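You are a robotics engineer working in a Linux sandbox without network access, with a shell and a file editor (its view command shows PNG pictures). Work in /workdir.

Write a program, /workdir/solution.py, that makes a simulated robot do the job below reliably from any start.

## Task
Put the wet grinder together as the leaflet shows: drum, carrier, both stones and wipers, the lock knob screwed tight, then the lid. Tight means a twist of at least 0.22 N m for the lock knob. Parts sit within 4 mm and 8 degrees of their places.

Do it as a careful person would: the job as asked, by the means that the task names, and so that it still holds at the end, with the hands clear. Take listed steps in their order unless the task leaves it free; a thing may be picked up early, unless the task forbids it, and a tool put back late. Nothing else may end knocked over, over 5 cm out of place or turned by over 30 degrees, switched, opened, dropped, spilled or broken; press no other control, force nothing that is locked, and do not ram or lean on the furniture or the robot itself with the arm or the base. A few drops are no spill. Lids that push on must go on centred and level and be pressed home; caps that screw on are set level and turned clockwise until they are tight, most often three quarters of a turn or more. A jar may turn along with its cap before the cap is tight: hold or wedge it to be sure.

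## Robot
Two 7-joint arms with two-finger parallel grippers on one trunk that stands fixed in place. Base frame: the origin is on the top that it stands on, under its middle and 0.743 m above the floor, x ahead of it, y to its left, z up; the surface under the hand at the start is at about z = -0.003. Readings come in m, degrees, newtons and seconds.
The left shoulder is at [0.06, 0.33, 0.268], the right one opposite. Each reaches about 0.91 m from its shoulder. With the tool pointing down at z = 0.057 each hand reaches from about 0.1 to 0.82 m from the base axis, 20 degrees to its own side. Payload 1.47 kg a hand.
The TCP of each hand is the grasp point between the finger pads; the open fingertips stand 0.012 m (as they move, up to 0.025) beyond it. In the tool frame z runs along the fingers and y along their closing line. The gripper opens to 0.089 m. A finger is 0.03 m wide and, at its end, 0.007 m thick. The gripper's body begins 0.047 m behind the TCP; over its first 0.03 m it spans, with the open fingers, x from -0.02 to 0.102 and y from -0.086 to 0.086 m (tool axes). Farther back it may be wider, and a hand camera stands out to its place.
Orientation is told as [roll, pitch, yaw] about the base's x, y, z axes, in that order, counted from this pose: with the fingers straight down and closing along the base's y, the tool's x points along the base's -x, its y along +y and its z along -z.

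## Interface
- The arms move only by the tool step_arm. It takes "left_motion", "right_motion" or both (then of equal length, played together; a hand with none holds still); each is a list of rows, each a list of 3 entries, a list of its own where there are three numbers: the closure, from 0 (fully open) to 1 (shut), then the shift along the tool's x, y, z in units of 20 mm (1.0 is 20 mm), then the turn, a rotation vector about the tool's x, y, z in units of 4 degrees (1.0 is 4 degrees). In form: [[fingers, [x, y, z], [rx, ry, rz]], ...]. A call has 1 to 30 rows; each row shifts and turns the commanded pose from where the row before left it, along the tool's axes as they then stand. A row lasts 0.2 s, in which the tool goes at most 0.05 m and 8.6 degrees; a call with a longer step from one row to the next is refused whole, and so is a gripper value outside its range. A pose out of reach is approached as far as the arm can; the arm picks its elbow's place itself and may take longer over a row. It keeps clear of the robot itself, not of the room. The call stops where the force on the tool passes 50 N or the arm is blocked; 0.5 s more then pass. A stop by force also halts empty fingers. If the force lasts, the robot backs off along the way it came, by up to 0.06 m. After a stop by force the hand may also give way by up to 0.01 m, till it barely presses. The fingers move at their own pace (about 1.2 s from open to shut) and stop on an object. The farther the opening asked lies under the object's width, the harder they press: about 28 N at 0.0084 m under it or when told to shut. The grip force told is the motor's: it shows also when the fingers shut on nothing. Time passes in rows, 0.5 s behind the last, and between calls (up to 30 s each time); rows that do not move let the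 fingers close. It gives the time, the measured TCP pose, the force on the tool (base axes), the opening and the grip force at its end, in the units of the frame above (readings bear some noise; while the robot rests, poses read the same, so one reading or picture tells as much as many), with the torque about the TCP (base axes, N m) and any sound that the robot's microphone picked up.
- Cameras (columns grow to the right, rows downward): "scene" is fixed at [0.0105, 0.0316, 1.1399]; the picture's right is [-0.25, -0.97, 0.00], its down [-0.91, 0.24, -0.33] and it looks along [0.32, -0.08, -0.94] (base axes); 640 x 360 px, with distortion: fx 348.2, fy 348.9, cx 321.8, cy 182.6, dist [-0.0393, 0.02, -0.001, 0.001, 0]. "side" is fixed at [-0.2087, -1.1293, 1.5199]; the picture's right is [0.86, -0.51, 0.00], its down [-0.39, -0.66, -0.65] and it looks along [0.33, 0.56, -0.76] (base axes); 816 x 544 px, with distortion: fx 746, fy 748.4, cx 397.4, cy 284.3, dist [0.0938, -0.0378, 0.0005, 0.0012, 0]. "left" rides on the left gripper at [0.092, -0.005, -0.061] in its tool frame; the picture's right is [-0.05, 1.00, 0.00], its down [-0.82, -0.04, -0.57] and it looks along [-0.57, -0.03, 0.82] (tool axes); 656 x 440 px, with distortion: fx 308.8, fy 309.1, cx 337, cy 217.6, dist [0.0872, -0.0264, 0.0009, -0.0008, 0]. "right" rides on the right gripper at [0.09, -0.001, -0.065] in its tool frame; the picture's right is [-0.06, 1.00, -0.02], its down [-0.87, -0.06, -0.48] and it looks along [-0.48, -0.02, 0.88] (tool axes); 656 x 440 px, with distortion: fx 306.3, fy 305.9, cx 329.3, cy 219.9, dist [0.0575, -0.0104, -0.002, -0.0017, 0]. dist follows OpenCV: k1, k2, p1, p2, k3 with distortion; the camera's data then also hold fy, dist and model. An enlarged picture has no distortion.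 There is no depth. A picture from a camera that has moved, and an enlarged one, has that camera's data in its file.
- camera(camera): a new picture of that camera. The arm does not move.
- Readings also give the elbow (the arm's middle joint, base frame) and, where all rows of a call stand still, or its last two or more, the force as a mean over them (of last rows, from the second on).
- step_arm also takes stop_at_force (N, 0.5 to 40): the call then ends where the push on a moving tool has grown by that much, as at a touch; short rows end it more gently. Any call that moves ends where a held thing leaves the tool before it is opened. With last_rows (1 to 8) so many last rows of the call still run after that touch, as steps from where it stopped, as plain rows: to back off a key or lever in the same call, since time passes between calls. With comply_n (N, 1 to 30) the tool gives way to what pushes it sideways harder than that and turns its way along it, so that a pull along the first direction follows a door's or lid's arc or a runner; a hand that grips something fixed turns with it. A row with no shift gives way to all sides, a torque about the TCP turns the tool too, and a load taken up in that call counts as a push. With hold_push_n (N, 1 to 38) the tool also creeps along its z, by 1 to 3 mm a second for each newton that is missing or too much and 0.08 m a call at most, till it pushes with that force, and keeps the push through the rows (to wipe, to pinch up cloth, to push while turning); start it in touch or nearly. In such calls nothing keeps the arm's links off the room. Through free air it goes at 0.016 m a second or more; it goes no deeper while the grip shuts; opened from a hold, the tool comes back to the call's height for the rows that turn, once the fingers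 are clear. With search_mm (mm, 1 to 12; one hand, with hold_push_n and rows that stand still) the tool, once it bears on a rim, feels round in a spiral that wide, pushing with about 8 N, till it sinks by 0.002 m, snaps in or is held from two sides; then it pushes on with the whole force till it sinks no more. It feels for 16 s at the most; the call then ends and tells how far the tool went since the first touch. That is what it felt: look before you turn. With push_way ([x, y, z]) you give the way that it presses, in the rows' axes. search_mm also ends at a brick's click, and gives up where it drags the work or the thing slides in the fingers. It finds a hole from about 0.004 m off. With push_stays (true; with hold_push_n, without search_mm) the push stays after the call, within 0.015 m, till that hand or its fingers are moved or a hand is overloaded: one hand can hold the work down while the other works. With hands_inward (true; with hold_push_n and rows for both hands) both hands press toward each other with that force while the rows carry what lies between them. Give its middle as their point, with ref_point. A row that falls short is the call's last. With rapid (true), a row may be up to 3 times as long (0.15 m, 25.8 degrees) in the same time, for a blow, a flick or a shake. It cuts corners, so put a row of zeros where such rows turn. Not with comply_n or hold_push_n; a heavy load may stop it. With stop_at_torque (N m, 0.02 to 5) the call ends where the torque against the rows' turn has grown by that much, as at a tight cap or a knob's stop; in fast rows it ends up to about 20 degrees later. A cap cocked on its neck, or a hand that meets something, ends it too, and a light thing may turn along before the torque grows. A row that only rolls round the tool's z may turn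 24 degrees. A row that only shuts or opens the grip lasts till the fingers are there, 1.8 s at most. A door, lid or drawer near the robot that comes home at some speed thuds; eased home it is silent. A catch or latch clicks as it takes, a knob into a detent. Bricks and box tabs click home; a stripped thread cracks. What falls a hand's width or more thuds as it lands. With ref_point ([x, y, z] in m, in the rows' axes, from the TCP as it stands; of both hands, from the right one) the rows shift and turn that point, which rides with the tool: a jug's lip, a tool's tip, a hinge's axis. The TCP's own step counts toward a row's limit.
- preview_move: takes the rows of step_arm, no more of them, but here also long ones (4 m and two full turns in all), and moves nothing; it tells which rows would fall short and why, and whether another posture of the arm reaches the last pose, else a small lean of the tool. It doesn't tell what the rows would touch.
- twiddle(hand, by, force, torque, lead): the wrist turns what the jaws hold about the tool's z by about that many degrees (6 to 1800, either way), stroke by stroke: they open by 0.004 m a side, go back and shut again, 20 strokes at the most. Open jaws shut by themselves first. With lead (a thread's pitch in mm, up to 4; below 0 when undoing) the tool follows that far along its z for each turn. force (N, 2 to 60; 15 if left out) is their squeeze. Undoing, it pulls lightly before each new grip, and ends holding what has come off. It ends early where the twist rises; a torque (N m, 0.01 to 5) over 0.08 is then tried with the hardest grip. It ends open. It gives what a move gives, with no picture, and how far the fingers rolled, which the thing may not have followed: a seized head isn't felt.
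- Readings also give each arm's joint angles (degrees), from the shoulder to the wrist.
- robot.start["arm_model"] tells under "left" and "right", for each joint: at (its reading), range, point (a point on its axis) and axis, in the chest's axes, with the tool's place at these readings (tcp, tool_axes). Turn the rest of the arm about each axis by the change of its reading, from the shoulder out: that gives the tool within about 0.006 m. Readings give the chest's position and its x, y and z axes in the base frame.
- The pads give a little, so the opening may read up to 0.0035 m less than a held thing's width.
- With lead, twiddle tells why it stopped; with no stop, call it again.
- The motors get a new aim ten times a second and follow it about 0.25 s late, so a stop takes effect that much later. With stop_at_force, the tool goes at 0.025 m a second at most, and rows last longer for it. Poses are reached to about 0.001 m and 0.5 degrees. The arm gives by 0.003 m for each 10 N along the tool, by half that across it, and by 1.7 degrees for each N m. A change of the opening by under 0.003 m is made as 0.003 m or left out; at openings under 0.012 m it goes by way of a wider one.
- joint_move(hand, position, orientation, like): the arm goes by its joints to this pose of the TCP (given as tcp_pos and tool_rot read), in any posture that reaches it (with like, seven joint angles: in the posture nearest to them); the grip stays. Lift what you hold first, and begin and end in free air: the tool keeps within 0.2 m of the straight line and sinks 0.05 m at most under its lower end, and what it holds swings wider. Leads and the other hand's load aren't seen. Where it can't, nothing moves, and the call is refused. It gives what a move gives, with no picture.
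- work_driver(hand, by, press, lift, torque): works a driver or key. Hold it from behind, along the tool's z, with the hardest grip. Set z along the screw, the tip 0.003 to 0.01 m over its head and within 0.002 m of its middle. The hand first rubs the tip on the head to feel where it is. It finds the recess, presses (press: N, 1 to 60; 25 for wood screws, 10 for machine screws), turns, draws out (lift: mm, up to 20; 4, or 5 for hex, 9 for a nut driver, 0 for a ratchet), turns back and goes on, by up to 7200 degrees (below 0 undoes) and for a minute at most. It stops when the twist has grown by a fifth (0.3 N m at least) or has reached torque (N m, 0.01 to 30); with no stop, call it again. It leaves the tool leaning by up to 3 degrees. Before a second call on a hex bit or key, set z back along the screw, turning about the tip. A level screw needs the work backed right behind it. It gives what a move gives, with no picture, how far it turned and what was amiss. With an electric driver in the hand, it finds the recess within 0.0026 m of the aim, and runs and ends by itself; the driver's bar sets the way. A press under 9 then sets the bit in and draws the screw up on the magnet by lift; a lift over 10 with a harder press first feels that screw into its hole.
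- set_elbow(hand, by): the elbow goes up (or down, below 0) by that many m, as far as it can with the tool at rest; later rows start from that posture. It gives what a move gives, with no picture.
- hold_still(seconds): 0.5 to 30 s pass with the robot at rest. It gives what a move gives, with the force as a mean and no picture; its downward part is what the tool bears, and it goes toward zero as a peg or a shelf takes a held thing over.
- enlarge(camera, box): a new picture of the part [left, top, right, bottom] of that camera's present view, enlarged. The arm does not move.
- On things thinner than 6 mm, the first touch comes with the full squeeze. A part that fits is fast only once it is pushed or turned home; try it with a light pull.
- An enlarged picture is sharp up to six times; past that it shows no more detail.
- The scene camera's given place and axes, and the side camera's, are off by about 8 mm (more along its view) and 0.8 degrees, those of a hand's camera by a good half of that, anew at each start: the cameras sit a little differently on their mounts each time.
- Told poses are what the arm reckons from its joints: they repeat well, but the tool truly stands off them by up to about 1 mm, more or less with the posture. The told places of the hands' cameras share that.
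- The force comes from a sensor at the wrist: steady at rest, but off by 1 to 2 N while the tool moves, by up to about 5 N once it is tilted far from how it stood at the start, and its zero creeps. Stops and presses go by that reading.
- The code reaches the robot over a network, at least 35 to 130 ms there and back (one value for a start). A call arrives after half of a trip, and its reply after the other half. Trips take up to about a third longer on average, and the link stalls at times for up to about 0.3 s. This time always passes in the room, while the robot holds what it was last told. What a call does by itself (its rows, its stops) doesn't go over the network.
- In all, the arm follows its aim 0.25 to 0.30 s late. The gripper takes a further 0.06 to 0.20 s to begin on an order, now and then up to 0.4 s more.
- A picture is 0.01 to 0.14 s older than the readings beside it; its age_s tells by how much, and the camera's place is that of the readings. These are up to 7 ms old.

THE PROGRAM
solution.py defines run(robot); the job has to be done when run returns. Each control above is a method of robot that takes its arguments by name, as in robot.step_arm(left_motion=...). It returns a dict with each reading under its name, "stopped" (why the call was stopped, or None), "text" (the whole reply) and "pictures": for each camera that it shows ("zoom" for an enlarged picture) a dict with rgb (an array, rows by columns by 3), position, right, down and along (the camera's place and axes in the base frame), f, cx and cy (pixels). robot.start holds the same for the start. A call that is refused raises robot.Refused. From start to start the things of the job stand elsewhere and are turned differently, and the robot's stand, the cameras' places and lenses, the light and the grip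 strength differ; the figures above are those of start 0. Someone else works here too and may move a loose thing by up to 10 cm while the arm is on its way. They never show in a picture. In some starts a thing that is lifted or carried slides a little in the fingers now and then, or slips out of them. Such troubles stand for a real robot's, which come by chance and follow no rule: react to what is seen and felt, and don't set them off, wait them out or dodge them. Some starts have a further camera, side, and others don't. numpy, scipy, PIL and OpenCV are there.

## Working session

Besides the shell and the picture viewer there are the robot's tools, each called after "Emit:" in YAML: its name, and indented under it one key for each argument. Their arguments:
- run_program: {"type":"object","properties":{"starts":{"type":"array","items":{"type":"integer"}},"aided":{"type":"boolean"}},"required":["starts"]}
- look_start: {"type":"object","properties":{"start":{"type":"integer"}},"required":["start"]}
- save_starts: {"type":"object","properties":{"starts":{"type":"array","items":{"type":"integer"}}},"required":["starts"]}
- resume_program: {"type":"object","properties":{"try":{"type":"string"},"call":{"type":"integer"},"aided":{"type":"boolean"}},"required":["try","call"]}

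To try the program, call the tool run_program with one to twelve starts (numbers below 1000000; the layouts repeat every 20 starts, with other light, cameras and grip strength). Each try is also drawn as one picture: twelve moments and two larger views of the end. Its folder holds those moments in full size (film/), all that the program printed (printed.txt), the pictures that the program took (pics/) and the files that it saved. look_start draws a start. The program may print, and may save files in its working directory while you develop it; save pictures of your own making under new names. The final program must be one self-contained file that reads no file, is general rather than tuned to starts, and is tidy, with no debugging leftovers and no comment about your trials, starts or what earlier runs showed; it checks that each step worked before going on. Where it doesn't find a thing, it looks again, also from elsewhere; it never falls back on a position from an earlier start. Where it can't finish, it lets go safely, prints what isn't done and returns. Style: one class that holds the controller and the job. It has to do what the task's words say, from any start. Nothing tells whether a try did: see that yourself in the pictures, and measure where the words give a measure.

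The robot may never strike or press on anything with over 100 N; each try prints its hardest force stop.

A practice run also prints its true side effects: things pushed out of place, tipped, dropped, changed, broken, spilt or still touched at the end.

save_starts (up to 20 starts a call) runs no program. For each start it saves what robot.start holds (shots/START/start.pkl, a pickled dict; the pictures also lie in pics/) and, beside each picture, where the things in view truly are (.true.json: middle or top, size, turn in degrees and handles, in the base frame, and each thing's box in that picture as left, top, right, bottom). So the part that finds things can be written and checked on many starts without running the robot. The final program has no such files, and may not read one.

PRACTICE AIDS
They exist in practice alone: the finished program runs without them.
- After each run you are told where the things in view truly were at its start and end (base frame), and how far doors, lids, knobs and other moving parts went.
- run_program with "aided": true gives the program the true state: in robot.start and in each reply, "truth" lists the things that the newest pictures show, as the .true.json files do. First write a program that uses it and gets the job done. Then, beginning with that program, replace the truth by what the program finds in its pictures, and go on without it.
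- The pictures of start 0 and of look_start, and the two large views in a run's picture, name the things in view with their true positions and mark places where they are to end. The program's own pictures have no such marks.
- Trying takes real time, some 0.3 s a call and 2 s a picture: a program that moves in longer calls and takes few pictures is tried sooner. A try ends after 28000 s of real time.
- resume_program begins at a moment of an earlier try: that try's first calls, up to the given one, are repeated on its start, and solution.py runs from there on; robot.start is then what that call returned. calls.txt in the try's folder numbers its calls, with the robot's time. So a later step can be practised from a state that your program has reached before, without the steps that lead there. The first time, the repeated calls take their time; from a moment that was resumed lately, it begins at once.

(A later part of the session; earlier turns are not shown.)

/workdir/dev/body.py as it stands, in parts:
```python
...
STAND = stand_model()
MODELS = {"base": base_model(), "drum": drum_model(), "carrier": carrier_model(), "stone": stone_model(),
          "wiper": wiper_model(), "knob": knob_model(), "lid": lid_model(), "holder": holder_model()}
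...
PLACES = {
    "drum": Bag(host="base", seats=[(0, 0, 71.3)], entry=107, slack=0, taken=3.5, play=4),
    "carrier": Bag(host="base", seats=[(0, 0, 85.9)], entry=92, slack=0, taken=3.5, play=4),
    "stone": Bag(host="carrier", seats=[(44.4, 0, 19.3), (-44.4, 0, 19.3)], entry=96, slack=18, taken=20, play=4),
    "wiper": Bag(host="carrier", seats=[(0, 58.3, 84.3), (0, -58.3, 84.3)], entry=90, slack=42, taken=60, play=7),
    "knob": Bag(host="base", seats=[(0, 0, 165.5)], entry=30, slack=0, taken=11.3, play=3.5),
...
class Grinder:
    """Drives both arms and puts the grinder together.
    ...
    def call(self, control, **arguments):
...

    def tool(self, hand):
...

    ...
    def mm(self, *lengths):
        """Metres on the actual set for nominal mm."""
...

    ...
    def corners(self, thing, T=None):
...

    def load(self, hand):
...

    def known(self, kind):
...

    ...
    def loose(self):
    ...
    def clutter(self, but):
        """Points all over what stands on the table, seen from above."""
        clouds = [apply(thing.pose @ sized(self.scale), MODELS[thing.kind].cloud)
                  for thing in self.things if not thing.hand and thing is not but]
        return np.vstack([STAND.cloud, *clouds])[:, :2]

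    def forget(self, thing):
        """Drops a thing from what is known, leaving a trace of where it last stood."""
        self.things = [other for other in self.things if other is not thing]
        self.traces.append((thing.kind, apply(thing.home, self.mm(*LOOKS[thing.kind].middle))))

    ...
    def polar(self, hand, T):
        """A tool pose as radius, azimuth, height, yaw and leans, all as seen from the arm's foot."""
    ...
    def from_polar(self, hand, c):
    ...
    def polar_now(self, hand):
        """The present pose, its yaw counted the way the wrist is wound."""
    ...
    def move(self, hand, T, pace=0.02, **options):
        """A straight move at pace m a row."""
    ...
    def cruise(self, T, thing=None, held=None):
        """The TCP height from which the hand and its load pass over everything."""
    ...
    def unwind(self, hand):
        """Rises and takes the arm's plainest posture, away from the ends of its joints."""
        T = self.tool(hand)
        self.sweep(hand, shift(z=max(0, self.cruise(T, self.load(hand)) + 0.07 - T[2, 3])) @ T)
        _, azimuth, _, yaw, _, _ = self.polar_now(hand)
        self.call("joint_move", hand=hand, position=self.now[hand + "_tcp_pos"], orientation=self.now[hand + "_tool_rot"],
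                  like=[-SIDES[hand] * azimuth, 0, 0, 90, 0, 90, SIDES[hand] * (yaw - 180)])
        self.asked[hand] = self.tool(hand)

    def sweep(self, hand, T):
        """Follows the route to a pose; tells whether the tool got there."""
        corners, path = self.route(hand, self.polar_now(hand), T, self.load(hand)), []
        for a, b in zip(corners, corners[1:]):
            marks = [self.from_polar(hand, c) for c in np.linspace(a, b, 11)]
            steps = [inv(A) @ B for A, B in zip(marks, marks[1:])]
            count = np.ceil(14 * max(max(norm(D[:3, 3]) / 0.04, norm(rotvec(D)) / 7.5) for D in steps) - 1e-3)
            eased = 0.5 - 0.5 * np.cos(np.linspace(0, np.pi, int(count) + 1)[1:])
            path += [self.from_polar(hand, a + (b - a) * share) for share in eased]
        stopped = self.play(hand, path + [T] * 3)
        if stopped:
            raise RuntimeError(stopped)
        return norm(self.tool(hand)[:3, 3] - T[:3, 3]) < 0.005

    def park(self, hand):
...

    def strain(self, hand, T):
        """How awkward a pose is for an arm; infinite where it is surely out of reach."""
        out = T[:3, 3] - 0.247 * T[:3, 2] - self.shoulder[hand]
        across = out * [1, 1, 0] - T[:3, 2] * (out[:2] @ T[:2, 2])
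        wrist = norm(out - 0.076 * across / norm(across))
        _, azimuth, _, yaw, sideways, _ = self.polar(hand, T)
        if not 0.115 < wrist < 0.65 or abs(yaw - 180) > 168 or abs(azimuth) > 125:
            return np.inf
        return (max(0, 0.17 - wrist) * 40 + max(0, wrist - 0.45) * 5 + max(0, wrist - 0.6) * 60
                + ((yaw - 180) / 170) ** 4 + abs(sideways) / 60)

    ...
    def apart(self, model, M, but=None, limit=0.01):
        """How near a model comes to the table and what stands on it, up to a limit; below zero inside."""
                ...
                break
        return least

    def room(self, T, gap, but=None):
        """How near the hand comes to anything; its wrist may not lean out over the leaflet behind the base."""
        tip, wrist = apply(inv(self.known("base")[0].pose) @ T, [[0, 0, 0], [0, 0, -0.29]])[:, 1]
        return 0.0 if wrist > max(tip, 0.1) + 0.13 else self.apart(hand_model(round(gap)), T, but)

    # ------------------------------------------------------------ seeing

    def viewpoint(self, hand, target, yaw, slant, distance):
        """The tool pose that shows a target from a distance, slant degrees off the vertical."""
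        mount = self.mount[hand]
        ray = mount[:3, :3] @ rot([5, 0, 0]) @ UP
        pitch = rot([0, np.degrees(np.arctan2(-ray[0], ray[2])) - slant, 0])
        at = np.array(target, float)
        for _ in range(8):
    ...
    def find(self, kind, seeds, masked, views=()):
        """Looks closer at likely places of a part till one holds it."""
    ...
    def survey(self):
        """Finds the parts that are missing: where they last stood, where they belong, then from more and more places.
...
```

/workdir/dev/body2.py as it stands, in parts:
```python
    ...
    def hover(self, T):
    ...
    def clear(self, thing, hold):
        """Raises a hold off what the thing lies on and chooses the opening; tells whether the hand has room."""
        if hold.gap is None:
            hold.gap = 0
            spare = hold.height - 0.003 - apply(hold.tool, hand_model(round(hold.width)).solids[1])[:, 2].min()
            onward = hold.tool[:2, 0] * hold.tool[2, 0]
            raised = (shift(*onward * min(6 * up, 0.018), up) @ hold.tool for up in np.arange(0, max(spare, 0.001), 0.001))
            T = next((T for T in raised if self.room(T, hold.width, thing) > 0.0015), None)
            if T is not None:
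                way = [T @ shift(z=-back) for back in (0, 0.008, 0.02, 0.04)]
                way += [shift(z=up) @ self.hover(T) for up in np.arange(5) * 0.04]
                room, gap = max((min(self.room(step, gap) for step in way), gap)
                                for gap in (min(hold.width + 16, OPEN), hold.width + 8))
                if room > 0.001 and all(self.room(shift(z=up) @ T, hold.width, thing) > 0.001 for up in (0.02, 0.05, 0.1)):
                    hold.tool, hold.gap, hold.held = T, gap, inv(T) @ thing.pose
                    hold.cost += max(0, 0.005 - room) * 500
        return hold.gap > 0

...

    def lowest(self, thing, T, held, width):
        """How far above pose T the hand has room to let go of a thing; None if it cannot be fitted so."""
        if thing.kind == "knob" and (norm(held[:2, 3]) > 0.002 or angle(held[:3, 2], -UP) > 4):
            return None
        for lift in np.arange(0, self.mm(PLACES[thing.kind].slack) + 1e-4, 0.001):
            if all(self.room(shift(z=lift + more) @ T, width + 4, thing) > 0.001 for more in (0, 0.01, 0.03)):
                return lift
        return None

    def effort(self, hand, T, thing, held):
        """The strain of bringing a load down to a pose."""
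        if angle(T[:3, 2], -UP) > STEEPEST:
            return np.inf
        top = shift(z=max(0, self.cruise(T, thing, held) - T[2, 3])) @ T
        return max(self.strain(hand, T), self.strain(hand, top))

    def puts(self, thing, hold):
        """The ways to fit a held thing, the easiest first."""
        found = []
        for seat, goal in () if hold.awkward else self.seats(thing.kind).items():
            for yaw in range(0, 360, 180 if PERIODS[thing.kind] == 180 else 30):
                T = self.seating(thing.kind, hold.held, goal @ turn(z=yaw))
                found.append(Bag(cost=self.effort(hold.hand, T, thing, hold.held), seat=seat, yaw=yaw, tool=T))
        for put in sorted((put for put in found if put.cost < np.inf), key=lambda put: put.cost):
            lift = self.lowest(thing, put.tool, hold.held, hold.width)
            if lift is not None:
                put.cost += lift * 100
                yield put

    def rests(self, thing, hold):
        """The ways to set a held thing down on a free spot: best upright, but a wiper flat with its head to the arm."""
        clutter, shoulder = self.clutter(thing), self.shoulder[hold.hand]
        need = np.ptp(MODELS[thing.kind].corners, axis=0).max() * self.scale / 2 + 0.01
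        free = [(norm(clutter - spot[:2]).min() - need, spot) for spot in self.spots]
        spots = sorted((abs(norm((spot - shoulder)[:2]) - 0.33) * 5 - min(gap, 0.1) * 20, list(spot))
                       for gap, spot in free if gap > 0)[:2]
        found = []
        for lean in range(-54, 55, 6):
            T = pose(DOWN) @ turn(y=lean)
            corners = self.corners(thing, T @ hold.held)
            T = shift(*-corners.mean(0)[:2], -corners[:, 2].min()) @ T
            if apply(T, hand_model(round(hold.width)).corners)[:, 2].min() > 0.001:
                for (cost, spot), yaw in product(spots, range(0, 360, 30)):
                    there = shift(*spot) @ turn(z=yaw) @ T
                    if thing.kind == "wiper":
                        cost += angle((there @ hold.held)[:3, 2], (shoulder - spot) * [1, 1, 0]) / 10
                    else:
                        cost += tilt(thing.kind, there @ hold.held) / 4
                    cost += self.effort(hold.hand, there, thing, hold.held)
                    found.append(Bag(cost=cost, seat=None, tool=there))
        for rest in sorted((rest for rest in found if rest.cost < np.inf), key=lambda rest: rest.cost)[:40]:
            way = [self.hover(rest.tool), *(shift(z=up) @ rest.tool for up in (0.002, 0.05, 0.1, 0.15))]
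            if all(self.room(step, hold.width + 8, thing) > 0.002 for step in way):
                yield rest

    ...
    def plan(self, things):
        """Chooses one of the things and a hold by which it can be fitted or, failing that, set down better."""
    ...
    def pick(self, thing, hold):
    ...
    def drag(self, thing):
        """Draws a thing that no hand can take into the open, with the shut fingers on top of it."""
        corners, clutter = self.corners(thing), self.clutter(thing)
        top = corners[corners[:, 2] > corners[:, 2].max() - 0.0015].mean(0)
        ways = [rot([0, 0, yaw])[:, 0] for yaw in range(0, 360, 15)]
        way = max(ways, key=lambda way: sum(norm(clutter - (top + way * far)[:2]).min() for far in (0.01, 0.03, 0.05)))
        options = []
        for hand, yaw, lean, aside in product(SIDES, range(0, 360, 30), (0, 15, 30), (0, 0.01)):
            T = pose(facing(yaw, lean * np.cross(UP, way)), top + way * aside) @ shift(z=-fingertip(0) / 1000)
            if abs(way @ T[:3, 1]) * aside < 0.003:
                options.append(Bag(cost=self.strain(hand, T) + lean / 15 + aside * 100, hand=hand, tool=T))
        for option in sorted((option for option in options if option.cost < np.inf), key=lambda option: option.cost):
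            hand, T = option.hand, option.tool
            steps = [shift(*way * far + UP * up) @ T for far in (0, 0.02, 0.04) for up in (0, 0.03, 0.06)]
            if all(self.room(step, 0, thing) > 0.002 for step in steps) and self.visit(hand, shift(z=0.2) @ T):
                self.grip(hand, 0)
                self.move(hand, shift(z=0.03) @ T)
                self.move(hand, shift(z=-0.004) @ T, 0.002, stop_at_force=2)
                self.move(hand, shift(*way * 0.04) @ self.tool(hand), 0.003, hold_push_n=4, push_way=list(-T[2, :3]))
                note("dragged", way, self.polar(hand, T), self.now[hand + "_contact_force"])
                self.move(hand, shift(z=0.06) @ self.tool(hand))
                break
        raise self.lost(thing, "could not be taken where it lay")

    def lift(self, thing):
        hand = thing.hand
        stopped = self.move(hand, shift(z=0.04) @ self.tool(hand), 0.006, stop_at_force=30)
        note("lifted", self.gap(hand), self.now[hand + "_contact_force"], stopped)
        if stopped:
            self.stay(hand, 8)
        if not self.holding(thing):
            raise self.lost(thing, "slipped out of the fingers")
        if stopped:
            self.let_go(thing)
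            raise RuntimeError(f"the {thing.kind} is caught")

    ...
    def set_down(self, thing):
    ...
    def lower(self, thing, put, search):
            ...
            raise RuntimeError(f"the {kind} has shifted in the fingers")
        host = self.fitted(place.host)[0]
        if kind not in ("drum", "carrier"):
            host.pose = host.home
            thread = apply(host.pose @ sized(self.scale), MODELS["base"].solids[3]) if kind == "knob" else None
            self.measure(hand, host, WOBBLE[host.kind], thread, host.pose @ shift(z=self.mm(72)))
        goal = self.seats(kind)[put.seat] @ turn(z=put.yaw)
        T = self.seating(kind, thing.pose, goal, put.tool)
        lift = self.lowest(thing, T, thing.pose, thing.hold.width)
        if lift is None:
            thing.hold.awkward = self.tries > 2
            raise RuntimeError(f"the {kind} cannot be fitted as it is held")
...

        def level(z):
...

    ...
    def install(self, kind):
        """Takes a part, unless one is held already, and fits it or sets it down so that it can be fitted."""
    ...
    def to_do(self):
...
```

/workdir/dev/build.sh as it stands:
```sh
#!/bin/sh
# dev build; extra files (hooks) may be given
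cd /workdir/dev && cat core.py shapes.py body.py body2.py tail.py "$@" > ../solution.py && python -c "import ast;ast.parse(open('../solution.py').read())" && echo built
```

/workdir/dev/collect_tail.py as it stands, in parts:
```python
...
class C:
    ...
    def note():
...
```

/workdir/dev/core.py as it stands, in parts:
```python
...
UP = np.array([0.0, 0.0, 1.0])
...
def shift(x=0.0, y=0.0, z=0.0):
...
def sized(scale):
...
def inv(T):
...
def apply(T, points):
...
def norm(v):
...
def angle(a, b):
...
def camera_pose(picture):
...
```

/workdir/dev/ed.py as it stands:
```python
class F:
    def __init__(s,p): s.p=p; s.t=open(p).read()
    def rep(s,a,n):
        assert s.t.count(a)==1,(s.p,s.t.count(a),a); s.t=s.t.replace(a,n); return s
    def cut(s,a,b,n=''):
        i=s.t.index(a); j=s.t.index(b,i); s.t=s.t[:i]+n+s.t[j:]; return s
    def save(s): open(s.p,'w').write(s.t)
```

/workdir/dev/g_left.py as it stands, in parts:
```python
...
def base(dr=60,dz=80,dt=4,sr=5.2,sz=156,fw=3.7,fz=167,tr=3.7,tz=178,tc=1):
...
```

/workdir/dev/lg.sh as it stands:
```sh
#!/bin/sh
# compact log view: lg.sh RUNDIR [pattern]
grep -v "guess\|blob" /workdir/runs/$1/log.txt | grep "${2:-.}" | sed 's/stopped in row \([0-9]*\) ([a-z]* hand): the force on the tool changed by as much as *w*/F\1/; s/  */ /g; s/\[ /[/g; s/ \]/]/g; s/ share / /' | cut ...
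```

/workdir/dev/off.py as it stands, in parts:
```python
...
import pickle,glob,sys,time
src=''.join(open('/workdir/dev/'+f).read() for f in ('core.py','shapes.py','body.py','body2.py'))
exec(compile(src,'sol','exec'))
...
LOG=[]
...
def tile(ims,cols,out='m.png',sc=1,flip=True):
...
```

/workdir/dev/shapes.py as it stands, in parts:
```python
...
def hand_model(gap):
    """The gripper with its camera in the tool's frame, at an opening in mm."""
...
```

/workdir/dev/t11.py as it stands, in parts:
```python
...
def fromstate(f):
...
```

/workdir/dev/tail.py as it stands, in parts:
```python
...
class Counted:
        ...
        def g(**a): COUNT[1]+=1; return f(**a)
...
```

```bash
cd /workdir/dev && ./lg.sh 023_start1 . 150 | head -70
```

```text
[527] == install wiper try 1 cpu 1
[532] plan wiper right rests 14.7753 36.4055 52.4055 [0.7 60.05 0.02 294.21 -30.8 -5.68]
[539] v000 measure wiper 0.03 [1.44 -0.64 0.41 0.18 0.17 -0.65]
[539] MISHAP the wiper is no longer where it was
[548] v001 found knob 0.95 [259.48 -320.3 -8.88 0.78 16.38]
[555] v002 found lid 0.97 [483.13 -260.9 -9.73 0.3 -2.14]
[562] v003 rejected wiper 0.22 [390.86 287.01 19.71 71.77 97.31]
[569] v004 rejected wiper 0.39 [478.24 146.24 194.45 91.83 -1.33]
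[591] v005 found wiper 0.88 [231.63 340.89 12.84 85.25 151.04]
[591] == install wiper try 1 cpu 41
[593] plan wiper left rests 18.3802 26.2382 34.2382 [0.1 1.71 0.03 184.15 -5.87 30.86]
[597] v006 measure wiper 0.97 [0.37 -0.35 0.53 -2.67 -1.58 -0.16]
[602] grip 26.4 26.2382 28.1 [-0.1, 0.0, 0.0]
[603] v007 hold wiper 0.97 [0.07 0.08 -0.16 -0.11 0.29 0.15]
[604] lifted 26.4 [-0.2, 0.0, 0.0] None
[607] set down wiper None 84.919 [0.1 1.71 0.03 184.15 -5.87 30.86]
[610] MISHAP it found no way there; nothing moved
[611] == install wiper try 2 cpu 43
[614] set down wiper None 84.919 [0.1 1.71 0.03 184.15 -5.87 30.86]
[617] MISHAP it found no way there; nothing moved
[618] == install wiper try 3 cpu 43
[621] set down wiper None 84.919 [0.1 1.71 0.03 184.15 -5.87 30.86]
[624] MISHAP it found no way there; nothing moved
[625] == install wiper try 4 cpu 44
[628] set down wiper None 84.919 [0.1 1.71 0.03 184.15 -5.87 30.86]
[631] MISHAP it found no way there; nothing moved
[632] == install wiper try 5 cpu 44
[635] set down wiper None 84.919 [0.1 1.71 0.03 184.15 -5.87 30.86]
[638] MISHAP it found no way there; nothing moved
[639] == install wiper try 6 cpu 44
[642] set down wiper None 84.919 [0.1 1.71 0.03 184.15 -5.87 30.86]
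[645] MISHAP it found no way there; nothing moved
[646] == install wiper try 7 cpu 44
[649] set down wiper None 84.919 [0.1 1.71 0.03 184.15 -5.87 30.86]
[652] MISHAP it found no way there; nothing moved
[653] == install wiper try 8 cpu 44
[656] set down wiper None 84.919 [0.1 1.71 0.03 184.15 -5.87 30.86]
[659] MISHAP it found no way there; nothing moved
[660] == install wiper try 9 cpu 44
[663] set down wiper None 84.919 [0.1 1.71 0.03 184.15 -5.87 30.86]
[666] MISHAP it found no way there; nothing moved
[667] == install wiper try 10 cpu 44
[670] set down wiper None 84.919 [0.1 1.71 0.03 184.15 -5.87 30.86]
[673] MISHAP it found no way there; nothing moved
[674] == install wiper try 11 cpu 44
[677] set down wiper None 84.919 [0.1 1.71 0.03 184.15 -5.87 30.86]
[680] MISHAP it found no way there; nothing moved
[681] == install wiper try 12 cpu 45
[684] set down wiper None 84.919 [0.1 1.71 0.03 184.15 -5.87 30.86]
[687] MISHAP it found no way there; nothing moved
[691] set down wiper None 84.919 [0.1 1.71 0.03 184.15 -5.87 30.86]
[694] real 226.9811 cpu 44.7732
```

```bash
cd /workdir/dev && sed -n '527,545p' ../runs/023_start1/calls.txt | cut -c1-200; ls ../runs/023_start1/film | head -20; R=../runs/023_start1; python mont.py m.png 2 0.6 $R/v000* $R/v003* $R/v004* $R/v005*
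```

```text
527 1184.1 s camera
528 1184.2 s camera
529 1185.2 s hold_still
530 1193.4 s step_arm
531 1193.5 s preview_move
532 1193.6 s preview_move
533 1193.7 s preview_move
534 1193.8 s preview_move
535 1195.2 s step_arm
536 1201.8 s step_arm
537 1203.2 s step_arm
538 1204.0 s step_arm
539 1207.5 s joint_move
540 1212.5 s step_arm
541 1212.6 s enlarge
542 1212.8 s preview_move
543 1219.4 s step_arm
544 1222.6 s step_arm
545 1223.9 s step_arm
00_419s.png
01_471s.png
02_525s.png
03_586s.png
04_659s.png
05_747s.png
06_832s.png
07_931s.png
08_1032s.png
09_1147s.png
10_1280s.png
11_1430s.png
```

View /workdir/dev/m.png

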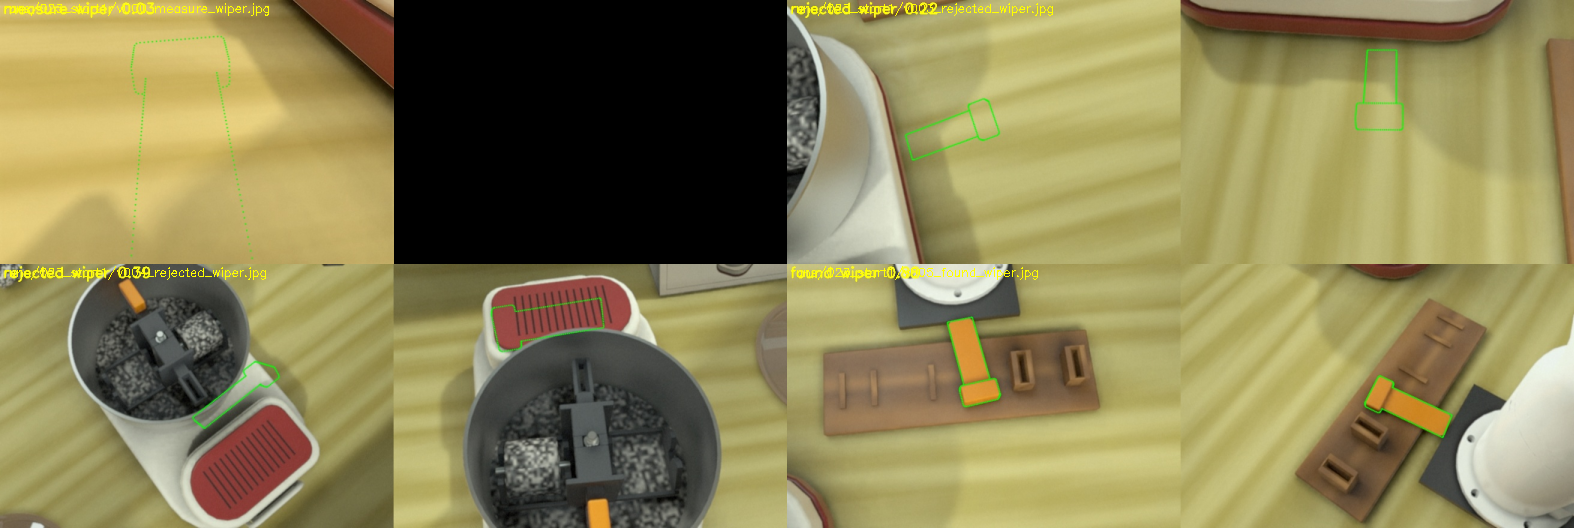

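```bash
cd /workdir/dev && R=../runs/023_start1/film; python mont.py m.png 2 0.9 $R/08* $R/09*
```

```text
(no output)
```

View /workdir/dev/m.png

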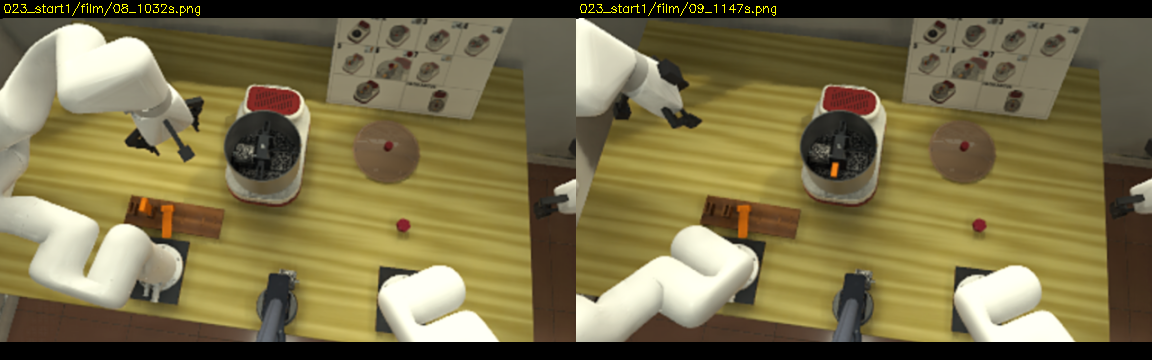

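```bash
cd /workdir/dev
cat > hook_exp.py <<'EOF'
def setup(g):
    st=pickle.loads(zlib.decompress(base64.b64decode(ST)))
    g.things=st['things']
    r=g.robot._r; pm=r.preview_move
    class C(Counted):
        def preview_move(s,**a):
            x=pm(**a)
            if 'every row' not in x['text']: note('PV',len(list(a.values())[0]),x['text'][:420].replace('\n',' '))
            return x
    g.robot=C(r)
_sw=Grinder.sweep
def sweep(self,h,T):
    a=self.polar_now(h); ok=_sw(self,h,T)
    t=self.now['text']; note(ok,'FROM',a,'TO',self.polar(h,T),'AT',self.polar_now(h),self.now[h+'_joint angles'],t[t.find('out of reach'):][:400].split('\n')[0] if 'out of reach' in t else '')
    if not ok: raise SystemError
    return ok
Grinder.sweep=sweep
EOF
python - <<'EOF'
import base64,zlib
open('hook_exp.py','a').write('ST=%r\n'%base64.b64encode(zlib.compress(open('../runs/023_start1/state0591.pkl','rb').read())))
EOF
python resume.py 020_start1 526 hook_exp.py
```

```text
built
```

Emit:
resume_program:
  try: "020_start1"
  call: 526

```text
start 1: the program ran to its end; ended at 1206 s after 18 calls; force stops 0; side effects: wg wiper1 is still touched; picture: runs/024_start1/film.png
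truly, at the start (base frame, m): wet grinder base middle [0.439, 0.082, 0.088], turned -91.0 degrees; grinder drum middle [0.487, 0.317, 0.048], turned -107.0 degrees; roller carrier middle [0.279, -0.202, 0.034], turned -85.0 degrees; roller stone middle [0.209, 0.309, 0.027], turned 178.0 degrees; roller stone middle [0.207, 0.219, 0.027], turned 178.0 degrees; batter wiper middle [0.213, 0.434, 0.048], turned -92.0 degrees; batter wiper middle [0.212, 0.381, 0.048], turned 88.0 degrees; grinder lid middle [0.484, -0.262, 0.015], turned -104.0 degrees; lock knob middle [0.261, -0.321, 0.002], turned -104.0 degrees; wet grinder leaflet middle [0.724, -0.292, 0.131], turned -90.0 degrees; roller holder middle [0.21, 0.321, 0.01], turned -92.0 degrees
truly, at the end (base frame, m): wet grinder base middle [0.439, 0.082, 0.088], turned -91.0 degrees; grinder drum middle [0.376, 0.083, 0.127], turned -86.0 degrees; roller carrier middle [0.378, 0.083, 0.128], turned -95.0 degrees; roller stone middle [0.383, 0.133, 0.107], turned 85.0 degrees; roller stone middle [0.071, -0.017, 0.015], turned -93.0 degrees; batter wiper middle [0.187, 0.334, 0.008], turned -38.0 degrees; batter wiper middle [0.314, 0.089, 0.13], turned 85.0 degrees; grinder lid middle [0.484, -0.262, 0.015], turned -104.0 degrees; lock knob middle [0.261, -0.321, 0.002], turned -104.0 degrees; roller holder middle [0.206, 0.321, 0.01], turned -92.0 degrees
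EXC ng.hand, shift(z=0.04) @ T)
    ~~~~~~~~~~~^^^^^^^^^^^^^^^^^^^^^^^^^^^^^^^
  File "solution.py", line 679, in travel
    if not self.sweep(hand, T):
           ~~~~~~~~~~^^^^^^^^^
  File "solution.py", line 1568, in sweep
    if not ok: raise SystemError
               ^^^^^^^^^^^^^^^^^
SystemError
```

```bash
cd /workdir/dev && ./lg.sh 024_start1 . 520 | head -20
```

```text
[527] == install wiper try 1 cpu 0
[527] plan wiper left rests 18.3802 26.2382 34.2382 [0.1 1.71 0.03 184.15 -5.87 30.86]
[529] True FROM [0.33 3.89 0.45 289.34 -16.54 -7.24] TO [0.13 4.33 0.08 181.53 -4.45 31.09] AT [0.13 2.82 0.08 182.95 -5.65 31.18] [55.6, -62.3, -72.8, 164.8, -41.4, 88.3, 40.2] 
[530] v000 measure wiper 0.97 [0.56 -0.31 0.53 -2.63 -1.58 -0.1]
[534] grip 26.4 26.2382 27.8 [-0.1, 0.0, -0.1]
[535] v001 hold wiper 0.98 [-0.05 -0.3 0.01 -0.43 0.37 -0.52]
[536] lifted 26.4 [-0.2, 0.0, 0.0] None
[536] PV 6 left hand would fall short: row 1, 2, 3 (row 1: the arm would meet the robot's body; short by 0.218 m and 0.0 degrees; another posture of the arm reaches the last pose)
[536] PV 6 left hand would fall short: row 1, 2, 3, 4 (row 1: the arm would meet the robot's body; short by 0.218 m and 0.0 degrees; another posture of the arm reaches the last pose)
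[536] PV 6 left hand would fall short: row 1, 2, 3 (row 1: the arm would meet the robot's body; short by 0.218 m and 0.0 degrees; another posture of the arm reaches the last pose)
[536] set down wiper None 84.7928 [0.1 1.71 0.03 184.15 -5.87 30.86]
[537] False FROM [0.1 1.18 0.03 183.7 -8.63 29.48] TO [0.1 1.71 0.07 184.15 -5.87 30.86] AT [0.1 1.18 0.03 183.7 -8.63 29.48] [50.3, -61.1, -85.3, 172.1, -54.7, 80.2, 37.4] out of reach, approached as far as the arm can: row 1 (row 1: the arm would meet the robot's body; short by 0.007 m and 0.0 degrees)
[537] EXC py", line 1473, in run
 self.assemble()
 ~~~~~~~~~~~~~^^
 File "solution.py", line 1463, in assemble
 self.install(self.to_do()[0])
 ~~~~~~~~~~~~^^^^^^^^^^^^^^^^^
 File "solution.py", line 1529, in install
 note('== install',kind,'try',self.tries,'cpu %.0f'%time.process_time()); return _install(self,kind)
```

```bash
cd /workdir/dev && python - <<'EOF'
from ed import F
f=F('body.py')
f.cut('''        """Rises and takes the arm's plainest''','''        self.call("joint_move"''','''        """Rises to where the arm moves freely and takes its plainest posture, away from the ends of its joints."""
        radius, azimuth, _, yaw, *leans = self.polar_now(hand)
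        height = self.cruise(self.tool(hand), self.load(hand)) + 0.07
        self.sweep(hand, self.from_polar(hand, [np.clip(radius, 0.3, 0.5), azimuth, height, yaw, *leans]))
''').rep("T[:3, 3]) < 0.005\n","T[:3, 3]) < 0.015\n").save()
f=F('body2.py')
f.rep('''        hand = thing.hand
        stopped = self.move(hand, shift(z=0.04) @ self.tool(hand), 0.006, stop_at_force=30)
''','''        """Lifts a thing straight up or, where the arm is too cramped for that, back the way the hand came."""
        hand, start = thing.hand, self.tool(thing.hand)
        stopped = self.move(hand, shift(z=0.04) @ start, 0.006, stop_at_force=30)
        if not stopped and self.tool(hand)[2, 3] < start[2, 3] + 0.035:
            stopped = self.move(hand, self.hover(self.tool(hand)), 0.006, stop_at_force=10)
''').save()
EOF
cat > hook_exp.py <<'EOF'
def setup(g):
    th,hold=g.plan([t for t in g.loose() if t.kind=='wiper']); g.pick(th,hold); g.lift(th); g.set_down(th); g.survey()
    for k in range(2):
        th=g.things[-1]
        try: g.drag(th)
        except RuntimeError: pass
        g.survey()
    th=g.things[-1]; g.things=[t for t in g.things if t is th or t.kind!='wiper']; g.unseen=['wiper']
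    g.install('wiper')
    raise SystemError
EOF
python resume.py 017_start132 227 hook_exp.py
```

```text
built
```

Emit:
resume_program:
  try: "017_start132"
  call: 227

```text
start 132: the program ran to its end; ended at 524 s after 20 calls; force stops 0; side effects: wg wiper2 is still touched; picture: runs/025_start132/film.png
truly, at the start (base frame, m): wet grinder base middle [0.364, -0.136, 0.094], turned -80.0 degrees; grinder drum middle [0.391, 0.154, 0.052], turned -93.0 degrees; roller carrier middle [0.252, -0.433, 0.037], turned -84.0 degrees; roller stone middle [0.097, 0.085, 0.031], turned -179.0 degrees; roller stone middle [0.112, -0.008, 0.031], turned 6.0 degrees; batter wiper middle [0.099, 0.232, 0.052], turned 100.0 degrees; batter wiper middle [0.099, 0.162, 0.052], turned 94.0 degrees; grinder lid middle [0.464, -0.475, 0.017], turned -76.0 degrees; lock knob middle [0.326, -0.574, 0.003], turned -85.0 degrees; roller holder middle [0.104, 0.098, 0.012], turned -86.0 degrees
truly, at the end (base frame, m): wet grinder base middle [0.364, -0.136, 0.094], turned -80.0 degrees; grinder drum middle [0.301, -0.147, 0.136], turned -121.0 degrees; roller carrier middle [0.299, -0.147, 0.137], turned -84.0 degrees; roller stone middle [0.306, -0.199, 0.114], turned -84.0 degrees; roller stone middle [0.295, -0.096, 0.114], turned 96.0 degrees; batter wiper middle [0.099, 0.232, 0.052], turned 100.0 degrees; batter wiper middle [0.259, 0.178, 0.079], turned -31.0 degrees; grinder lid middle [0.464, -0.475, 0.017], turned -76.0 degrees; lock knob middle [0.326, -0.574, 0.003], turned -85.0 degrees; roller holder middle [0.104, 0.098, 0.012], turned -86.0 degrees
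EXC ", line 679, in travel
    if not self.sweep(hand, T):
           ~~~~~~~~~~^^^^^^^^^
  File "solution.py", line 704, in sweep
    raise RuntimeError(stopped)
RuntimeError: stopped in row 13 (right hand): the arm was blocked (forearm on something outside); the commanded pose is now the measured one
```

```bash
cd /workdir/dev && ./lg.sh 025_start132 . 150 | head -32
```

```text
[233] plan wiper right puts 1.2483 14.9394 30.9394 [0.49 85.09 0.11 279.1 8.89 1.42]
[236] v000 measure wiper 0.80 [-0.2 1.01 -0.05 -0.04 0.04 0.1]
[240] grip 15.1 14.9394 22.5 [-0.2, -0.2, -0.1]
[241] v001 hold wiper 0.85 [-0.27 -0.41 0.31 -0.31 0.5 -0.51]
[242] lifted 15.1 [-0.2, -0.4, -0.4] None
[243] set down wiper 3.907 45.5489 [0.5 69.62 0.07 170.38 -9.02 -53.24]
[245] STOP stopped in row 13 (right hand): the arm was blocked (forearm on something o
[245] EXC Traceback (most recent call last):
 File "solution.py", line 1553, in run
 try: setup(g); g.run()
 ~~~~~^^^
 File "solution.py", line 1558, in setup
 th,hold=g.plan([t for t in g.loose() if t.kind=='wiper']); g.pick(th,hold); g.lift(th); g.set_down(th); g.survey()
 ~~~~~~~~~~^^^^
 File "solution.py", line 1329, in set_down
 self.travel(thing.hand, shift(z=0.04) @ T)
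 ~~~~~~~~~~~^^^^^^^^^^^^^^^^^^^^^^^^^^^^^^^
 File "solution.py", line 679, in travel
 if not self.sweep(hand, T):
 ~~~~~~~~~~^^^^^^^^^
 File "solution.py", line 704, in sweep
 raise RuntimeError(stopped)
RuntimeError: stopped in row 13 (right hand): the arm was blocked (forearm on something outside); the commanded pose is now the measured one
[245] real 27.0699 cpu 1.7438
```

```bash
cd /workdir/dev && python - <<'EOF'
import cv2
im=cv2.imread('../runs/025_start132/film.png'); print(im.shape)
h=im.shape[0]; cv2.imwrite('m.png',im[int(h*.55):])
EOF
python - <<'EOF'
import off
from off import *
from t11 import fromstate
g=fromstate('../runs/017_start132/state0227.pkl')
for z in (.11,.13):
    T=g.from_polar('right',[0.5,69.62,z,170.38,-9.02,-53.24])
    out = T[:3, 3] - 0.247 * T[:3, 2] - g.shoulder['right']
    across = out * [1, 1, 0] - T[:3, 2] * (out[:2] @ T[:2, 2])
    w=out - 0.076 * across / norm(across)+g.shoulder['right']; print(T[:3,3]*1000,w*1000,norm(STAND.cloud-w).min(),[(t.kind,round(norm(g.corners(t)-w).min(),3)) for t in g.things[:3]])
m=pickle.load(open('../shots/0/start.pkl','rb'))['arm_model']['right']; print(np.array(m['point'])*1000,m['tcp'])
EOF
```

```text
(1000, 1280, 3)
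[234.12 138.8  110.  ] [142.83 -85.65 199.86] 0.12491641469182066 [('base', np.float64(0.142)), ('drum', np.float64(0.066)), ('lid', np.float64(0.448))]
[234.12 138.8  130.  ] [142.83 -85.65 219.86] 0.13388508993977022 [('base', np.float64(0.161)), ('drum', np.float64(0.07)), ('lid', np.float64(0.457))]
[[  60.  -330.     0. ]
 [  60.  -330.     0. ]
 [ -55.4 -524.3  186.6]
 [ -16.7 -514.4  220.7]
 [ 276.1 -356.1  332.5]
 [ 276.1 -356.1  332.5]
 [ 339.1 -314.   235.3]] [0.3391, -0.3146, 0.0855]
```

View /workdir/dev/m.png

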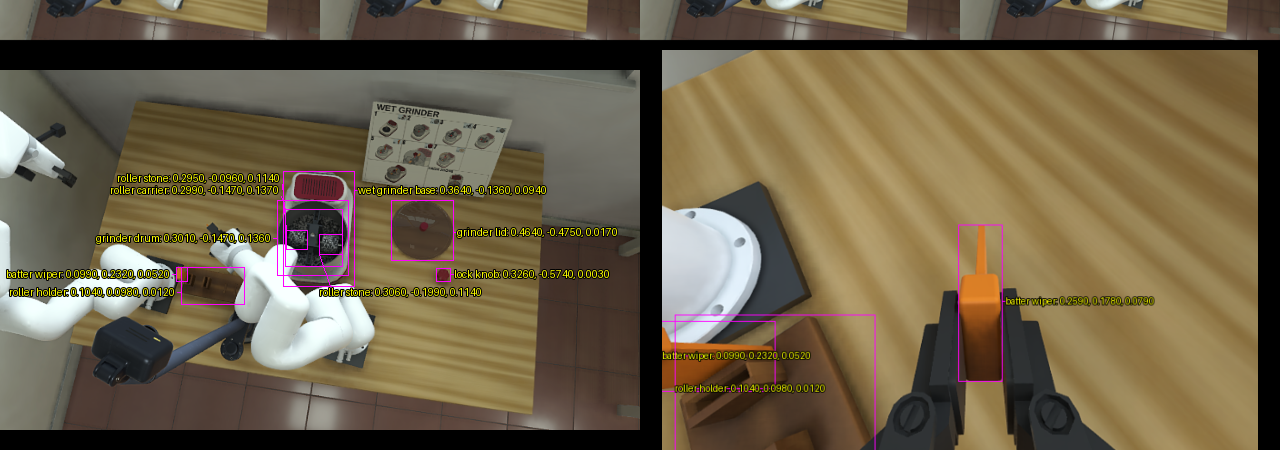

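```bash
cd /workdir/dev && cat > t12.py <<'EOF'
import off,json
from off import *
ims=[]
for n in range(20):
    d=pickle.load(open(f'../shots/{n}/start.pkl','rb'))
    if 'side' not in d['pictures']: continue
    p=d['pictures']['side']; C=inv(camera_pose(p)); K=np.array([[p['f'],0,p['cx']],[0,p['fy'],p['cy']],[0,0,1.]])
    pr=lambda P:cv2.projectPoints(apply(C,P),np.zeros(3),np.zeros(3),K,np.array(p['dist']))[0][:,0]
    im=cv2.resize((255*(p['rgb']/255.)**0.7).astype(np.uint8)[...,::-1],None,fx=1.5,fy=1.5)
    for q in pr(STAND.cloud[np.abs(STAND.cloud[:,1])<.1][::2])*1.5: cv2.circle(im,(int(q[0]),int(q[1])),0,(0,255,0),-1)
    c=(pr([[0,0,.3]])[0]*1.5).astype(int); im=cv2.copyMakeBorder(im,300,300,300,300,0)[c[1]+60:c[1]+520,c[0]+140:c[0]+460]
    print(n,np.array(p['position'])); ims.append(im)
    if len(ims)==5: break
tile(ims,5,flip=False)
EOF
python t12.py
```

```text
0 [-0.21 -1.13  1.52]
1 [-0.73  0.99  1.25]
2 [ 0.1  -0.9   0.73]
3 [-0.41 -0.82  1.57]
4 [-0.52  1.24  1.19]
```

View /workdir/dev/m.png

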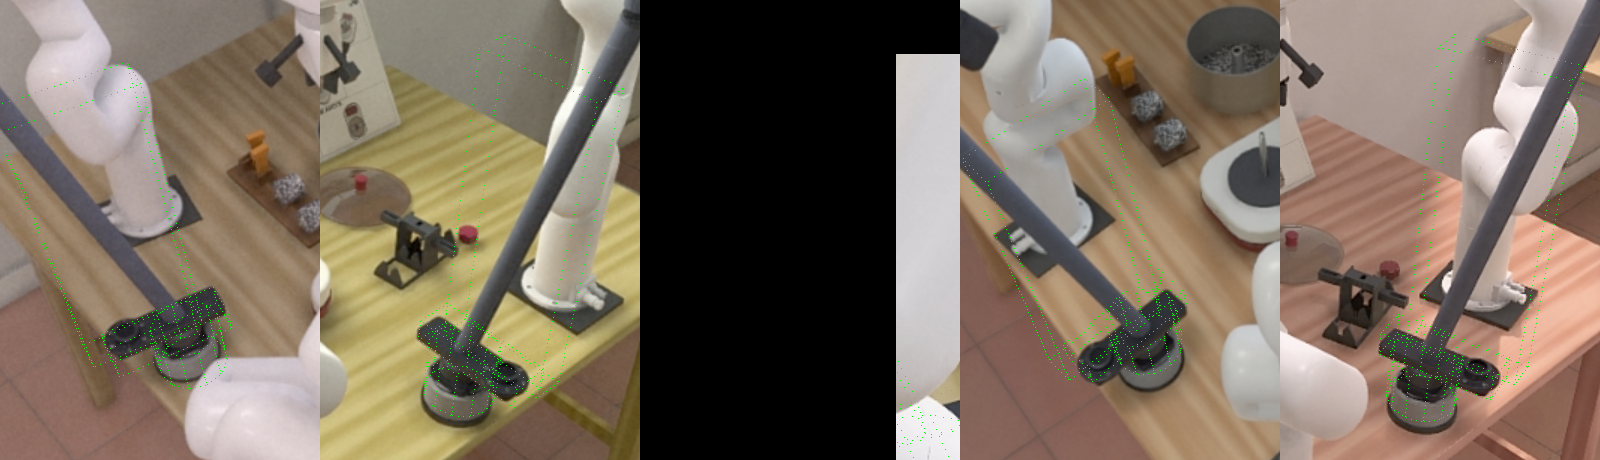

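```bash
cd /workdir/dev && cat > t13.py <<'EOF'
# plan on all saved states; compare with the previous result
import off,sys,os
from off import *
from t11 import fromstate
part=int(sys.argv[1]); fs=sorted(glob.glob('../runs/01[47]_start*/state*.pkl'))[part::2]; out={}
old=pickle.load(open('plans%d.pkl'%part,'rb')) if os.path.exists('plans%d.pkl'%part) else None
for f in fs:
    g=fromstate(f); g.reaches=lambda *a,**k:True
    if any(t.hand for t in g.things): continue
    L=[t for t in g.loose() if t.kind==g.to_do()[0]]
    if not L: continue
    out[f]=LOG[-1][1:] if g.plan(L)[1] is not None else (L[0].kind,'none','none',99)
    if old and (old[f][1:3]!=out[f][1:3] or abs(old[f][3]-out[f][3])>.01): print(f[8:],old[f],out[f])
print(len(out),sum(v[2]!='puts' for v in out.values()))
if not old: pickle.dump(out,open('plans%d.pkl'%part,'wb'))
EOF
export OMP_NUM_THREADS=1 OPENBLAS_NUM_THREADS=1; (timeout 280 python t13.py 0 & timeout 280 python t13.py 1; wait)
python - <<'EOF'
from ed import F
f=F('body.py')
f.cut('''    def strain(self, hand, T):''','''        _, azimuth, _, yaw, sideways''','''    def wrist(self, hand, T):
        """Where the forearm ends at a tool pose, from the shoulder."""
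        out = T[:3, 3] - 0.247 * T[:3, 2] - self.shoulder[hand]
        across = out * [1, 1, 0] - T[:3, 2] * (out[:2] @ T[:2, 2])
        return out - 0.076 * across / norm(across)

    def strain(self, hand, T):
        """How awkward a pose is for an arm; infinite where it is surely out of reach."""
        wrist = norm(self.wrist(hand, T))
''')
f.cut('''    def room(self, T, gap, but=None):''','''    # ------------------------------------------------------------ seeing''','''    def room(self, hand, T, gap, but=None):
        """How near the hand comes to anything.

        It has no room where the forearm is near a thing, or where it leans out over the leaflet behind the base.
        """
        wrist = self.wrist(hand, T)
        elbow = wrist / 2 + UP * np.sqrt(max(0, 0.325 ** 2 - wrist @ wrist / 4))
        forearm = self.shoulder[hand] + np.linspace(wrist, elbow, 4)[:3, None]
        tip, heel = apply(inv(self.known("base")[0].pose) @ T, [[0, 0, 0], [0, 0, -0.29]])[:, 1]
        if heel > max(tip, 0.1) + 0.13 or (norm(self.clutter(but) - forearm).min(1) < (0.11, 0.085, 0.08)).any():
            return 0.0
        return self.apart(hand_model(round(gap)), T, but)

''')
f.cut('''        """Points all over what stands''','''    def forget(''','''        """Points all over the things that stand on the table."""
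        return np.vstack([apply(thing.pose @ sized(self.scale), MODELS[thing.kind].cloud[::5])
                          for thing in self.things if not thing.hand and thing is not but])

''').save()
f=F('body2.py')
f.rep("self.room(T, hold.width, thing)","self.room(hold.hand, T, hold.width, thing)")
f.rep("self.room(step, gap)","self.room(hold.hand, step, gap)")
f.rep("self.room(shift(z=up) @ T, hold.width","self.room(hold.hand, shift(z=up) @ T, hold.width")
f.cut('''    def lowest(self''','''    def effort(''','''    def lowest(self, thing, hold, T):
        """How far above pose T the hand has room to let go of a thing; None if it cannot be fitted so."""
        if thing.kind == "knob" and (norm(hold.held[:2, 3]) > 0.002 or angle(hold.held[:3, 2], -UP) > 4):
            return None
        for lift in np.arange(0, self.mm(PLACES[thing.kind].slack) + 1e-4, 0.001):
            way = (shift(z=lift + more) @ T for more in (0, 0.01, 0.03))
            if all(self.room(hold.hand, step, hold.width + 4, thing) > 0.001 for step in way):
                return lift
        return None

''')
f.rep("self.lowest(thing, put.tool, hold.held, hold.width)","self.lowest(thing, hold, put.tool)")
f.rep("self.lowest(thing, T, thing.pose, thing.hold.width)","self.lowest(thing, thing.hold, T)")
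f.rep("self.room(step, hold.width + 8","self.room(hold.hand, step, hold.width + 8")
f.rep("self.room(step, 0, thing)","self.room(hand, step, 0, thing)")
f.rep("clutter, shoulder = self.clutter(thing), self","clutter, shoulder = np.vstack([STAND.cloud, self.clutter(thing)])[:, :2], self")
f.rep("corners, clutter = self.corners(thing), self.clutter(thing)","corners, clutter = self.corners(thing), np.vstack([STAND.cloud, self.clutter(thing)])[:, :2]")
f.save()
EOF
(timeout 280 python t13.py 0 & timeout 280 python t13.py 1; wait) | cut -c1-330;python resume.py 017_start132 227 hook_exp.py
```

```text
73 8
72 11
73 8
72 11
built
```

Emit:
resume_program:
  try: "017_start132"
  call: 227

```text
start 132: the program ran to its end; ended at 715 s after 93 calls; force stops 0; side effects: none; picture: runs/026_start132/film.png
truly, at the start (base frame, m): wet grinder base middle [0.364, -0.136, 0.094], turned -80.0 degrees; grinder drum middle [0.391, 0.154, 0.052], turned -93.0 degrees; roller carrier middle [0.252, -0.433, 0.037], turned -84.0 degrees; roller stone middle [0.097, 0.085, 0.031], turned -179.0 degrees; roller stone middle [0.112, -0.008, 0.031], turned 6.0 degrees; batter wiper middle [0.099, 0.232, 0.052], turned 100.0 degrees; batter wiper middle [0.099, 0.162, 0.052], turned 94.0 degrees; grinder lid middle [0.464, -0.475, 0.017], turned -76.0 degrees; lock knob middle [0.326, -0.574, 0.003], turned -85.0 degrees; roller holder middle [0.104, 0.098, 0.012], turned -86.0 degrees
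truly, at the end (base frame, m): wet grinder base middle [0.364, -0.136, 0.094], turned -80.0 degrees; grinder drum middle [0.301, -0.147, 0.136], turned -121.0 degrees; roller carrier middle [0.298, -0.148, 0.137], turned -83.0 degrees; roller stone middle [0.303, -0.199, 0.114], turned -83.0 degrees; roller stone middle [0.29, -0.097, 0.114], turned 97.0 degrees; batter wiper middle [0.099, 0.232, 0.052], turned 100.0 degrees; batter wiper middle [0.365, -0.139, 0.137], turned -84.0 degrees; grinder lid middle [0.464, -0.475, 0.017], turned -76.0 degrees; lock knob middle [0.326, -0.574, 0.003], turned -85.0 degrees
EXC Traceback (most recent call last):
  File "solution.py", line 1565, in run
    try: setup(g); g.run()
         ~~~~~^^^
  File "solution.py", line 1578, in setup
    raise SystemError
SystemError
```

```bash
cd /workdir/dev && ./lg.sh 026_start132 . 150 | head -32
```

```text
[233] plan wiper right puts 1.2483 14.9394 30.9394 [0.49 85.09 0.11 279.1 8.89 1.42]
[236] v000 measure wiper 0.81 [-0.24 0.91 -0.08 -0.06 0.04 0.1]
[240] grip 15.1 14.9394 21.2 [0.0, -0.2, 0.5]
[241] v001 hold wiper 0.83 [-0.06 0.43 0.41 0.04 0.02 -0.13]
[242] lifted 15.1 [-0.2, -0.4, -0.4] None
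[242] set down wiper None 0.1604 [0.49 85.09 0.11 279.1 8.89 1.42]
[255] v002 found wiper 0.77 [99.24 161.19 100.74 0.83 93.97]
[264] dragged [0.5 -0.87 0.] [0.49 85.43 0.13 154.57 0. 0.] [-0.2, -0.2, 0.1]
[274] v003 found wiper 0.79 [99.32 161.98 101.57 1.78 93.99]
[283] dragged [0.5 -0.87 0.] [0.49 85.43 0.13 154.57 0. 0.] [-0.1, -0.4, 0.1]
[293] v004 found wiper 0.81 [99.55 161.05 101.54 1.4 93.9]
[293] == install wiper try 0 cpu 4
[296] plan wiper right puts 0.1133 14.9394 30.9394 [0.49 85.39 0.11 278.51 -0. 0.]
[300] v005 measure wiper 0.87 [-0.67 1.1 -0.29 0.48 0.06 0.44]
[304] grip 14.9 14.9394 22.5 [-0.1, -0.5, 0.2]
[305] v006 hold wiper 0.85 [-0.5 -0.18 1.16 -0.2 0.39 -0.38]
[306] lifted 14.9 [-0.2, -0.5, -0.4] None
[310] v007 hold wiper 0.99 [-0.3 -0.24 0.63 0.02 -1.38 -0.03]
[311] v008 measure carrier 0.79 [0.52 0.26 0.19 -0.04 -0.29 -0.03]
[313] lowered wiper 0.0 F30[-0.74 -1.02 62.7] [-0.3, -0.5, -0.3] [0.07, -0.02, -0.03]
[318] v009 measure wiper 1.00 [0.88 1.08 -1.99 -0.59 0.08 -0.03]
[318] EXC Traceback (most recent call last):
 File "solution.py", line 1565, in run
 try: setup(g); g.run()
 ~~~~~^^^
 File "solution.py", line 1578, in setup
 raise SystemError
SystemError
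[318] real 153.3898 cpu 5.4195
```

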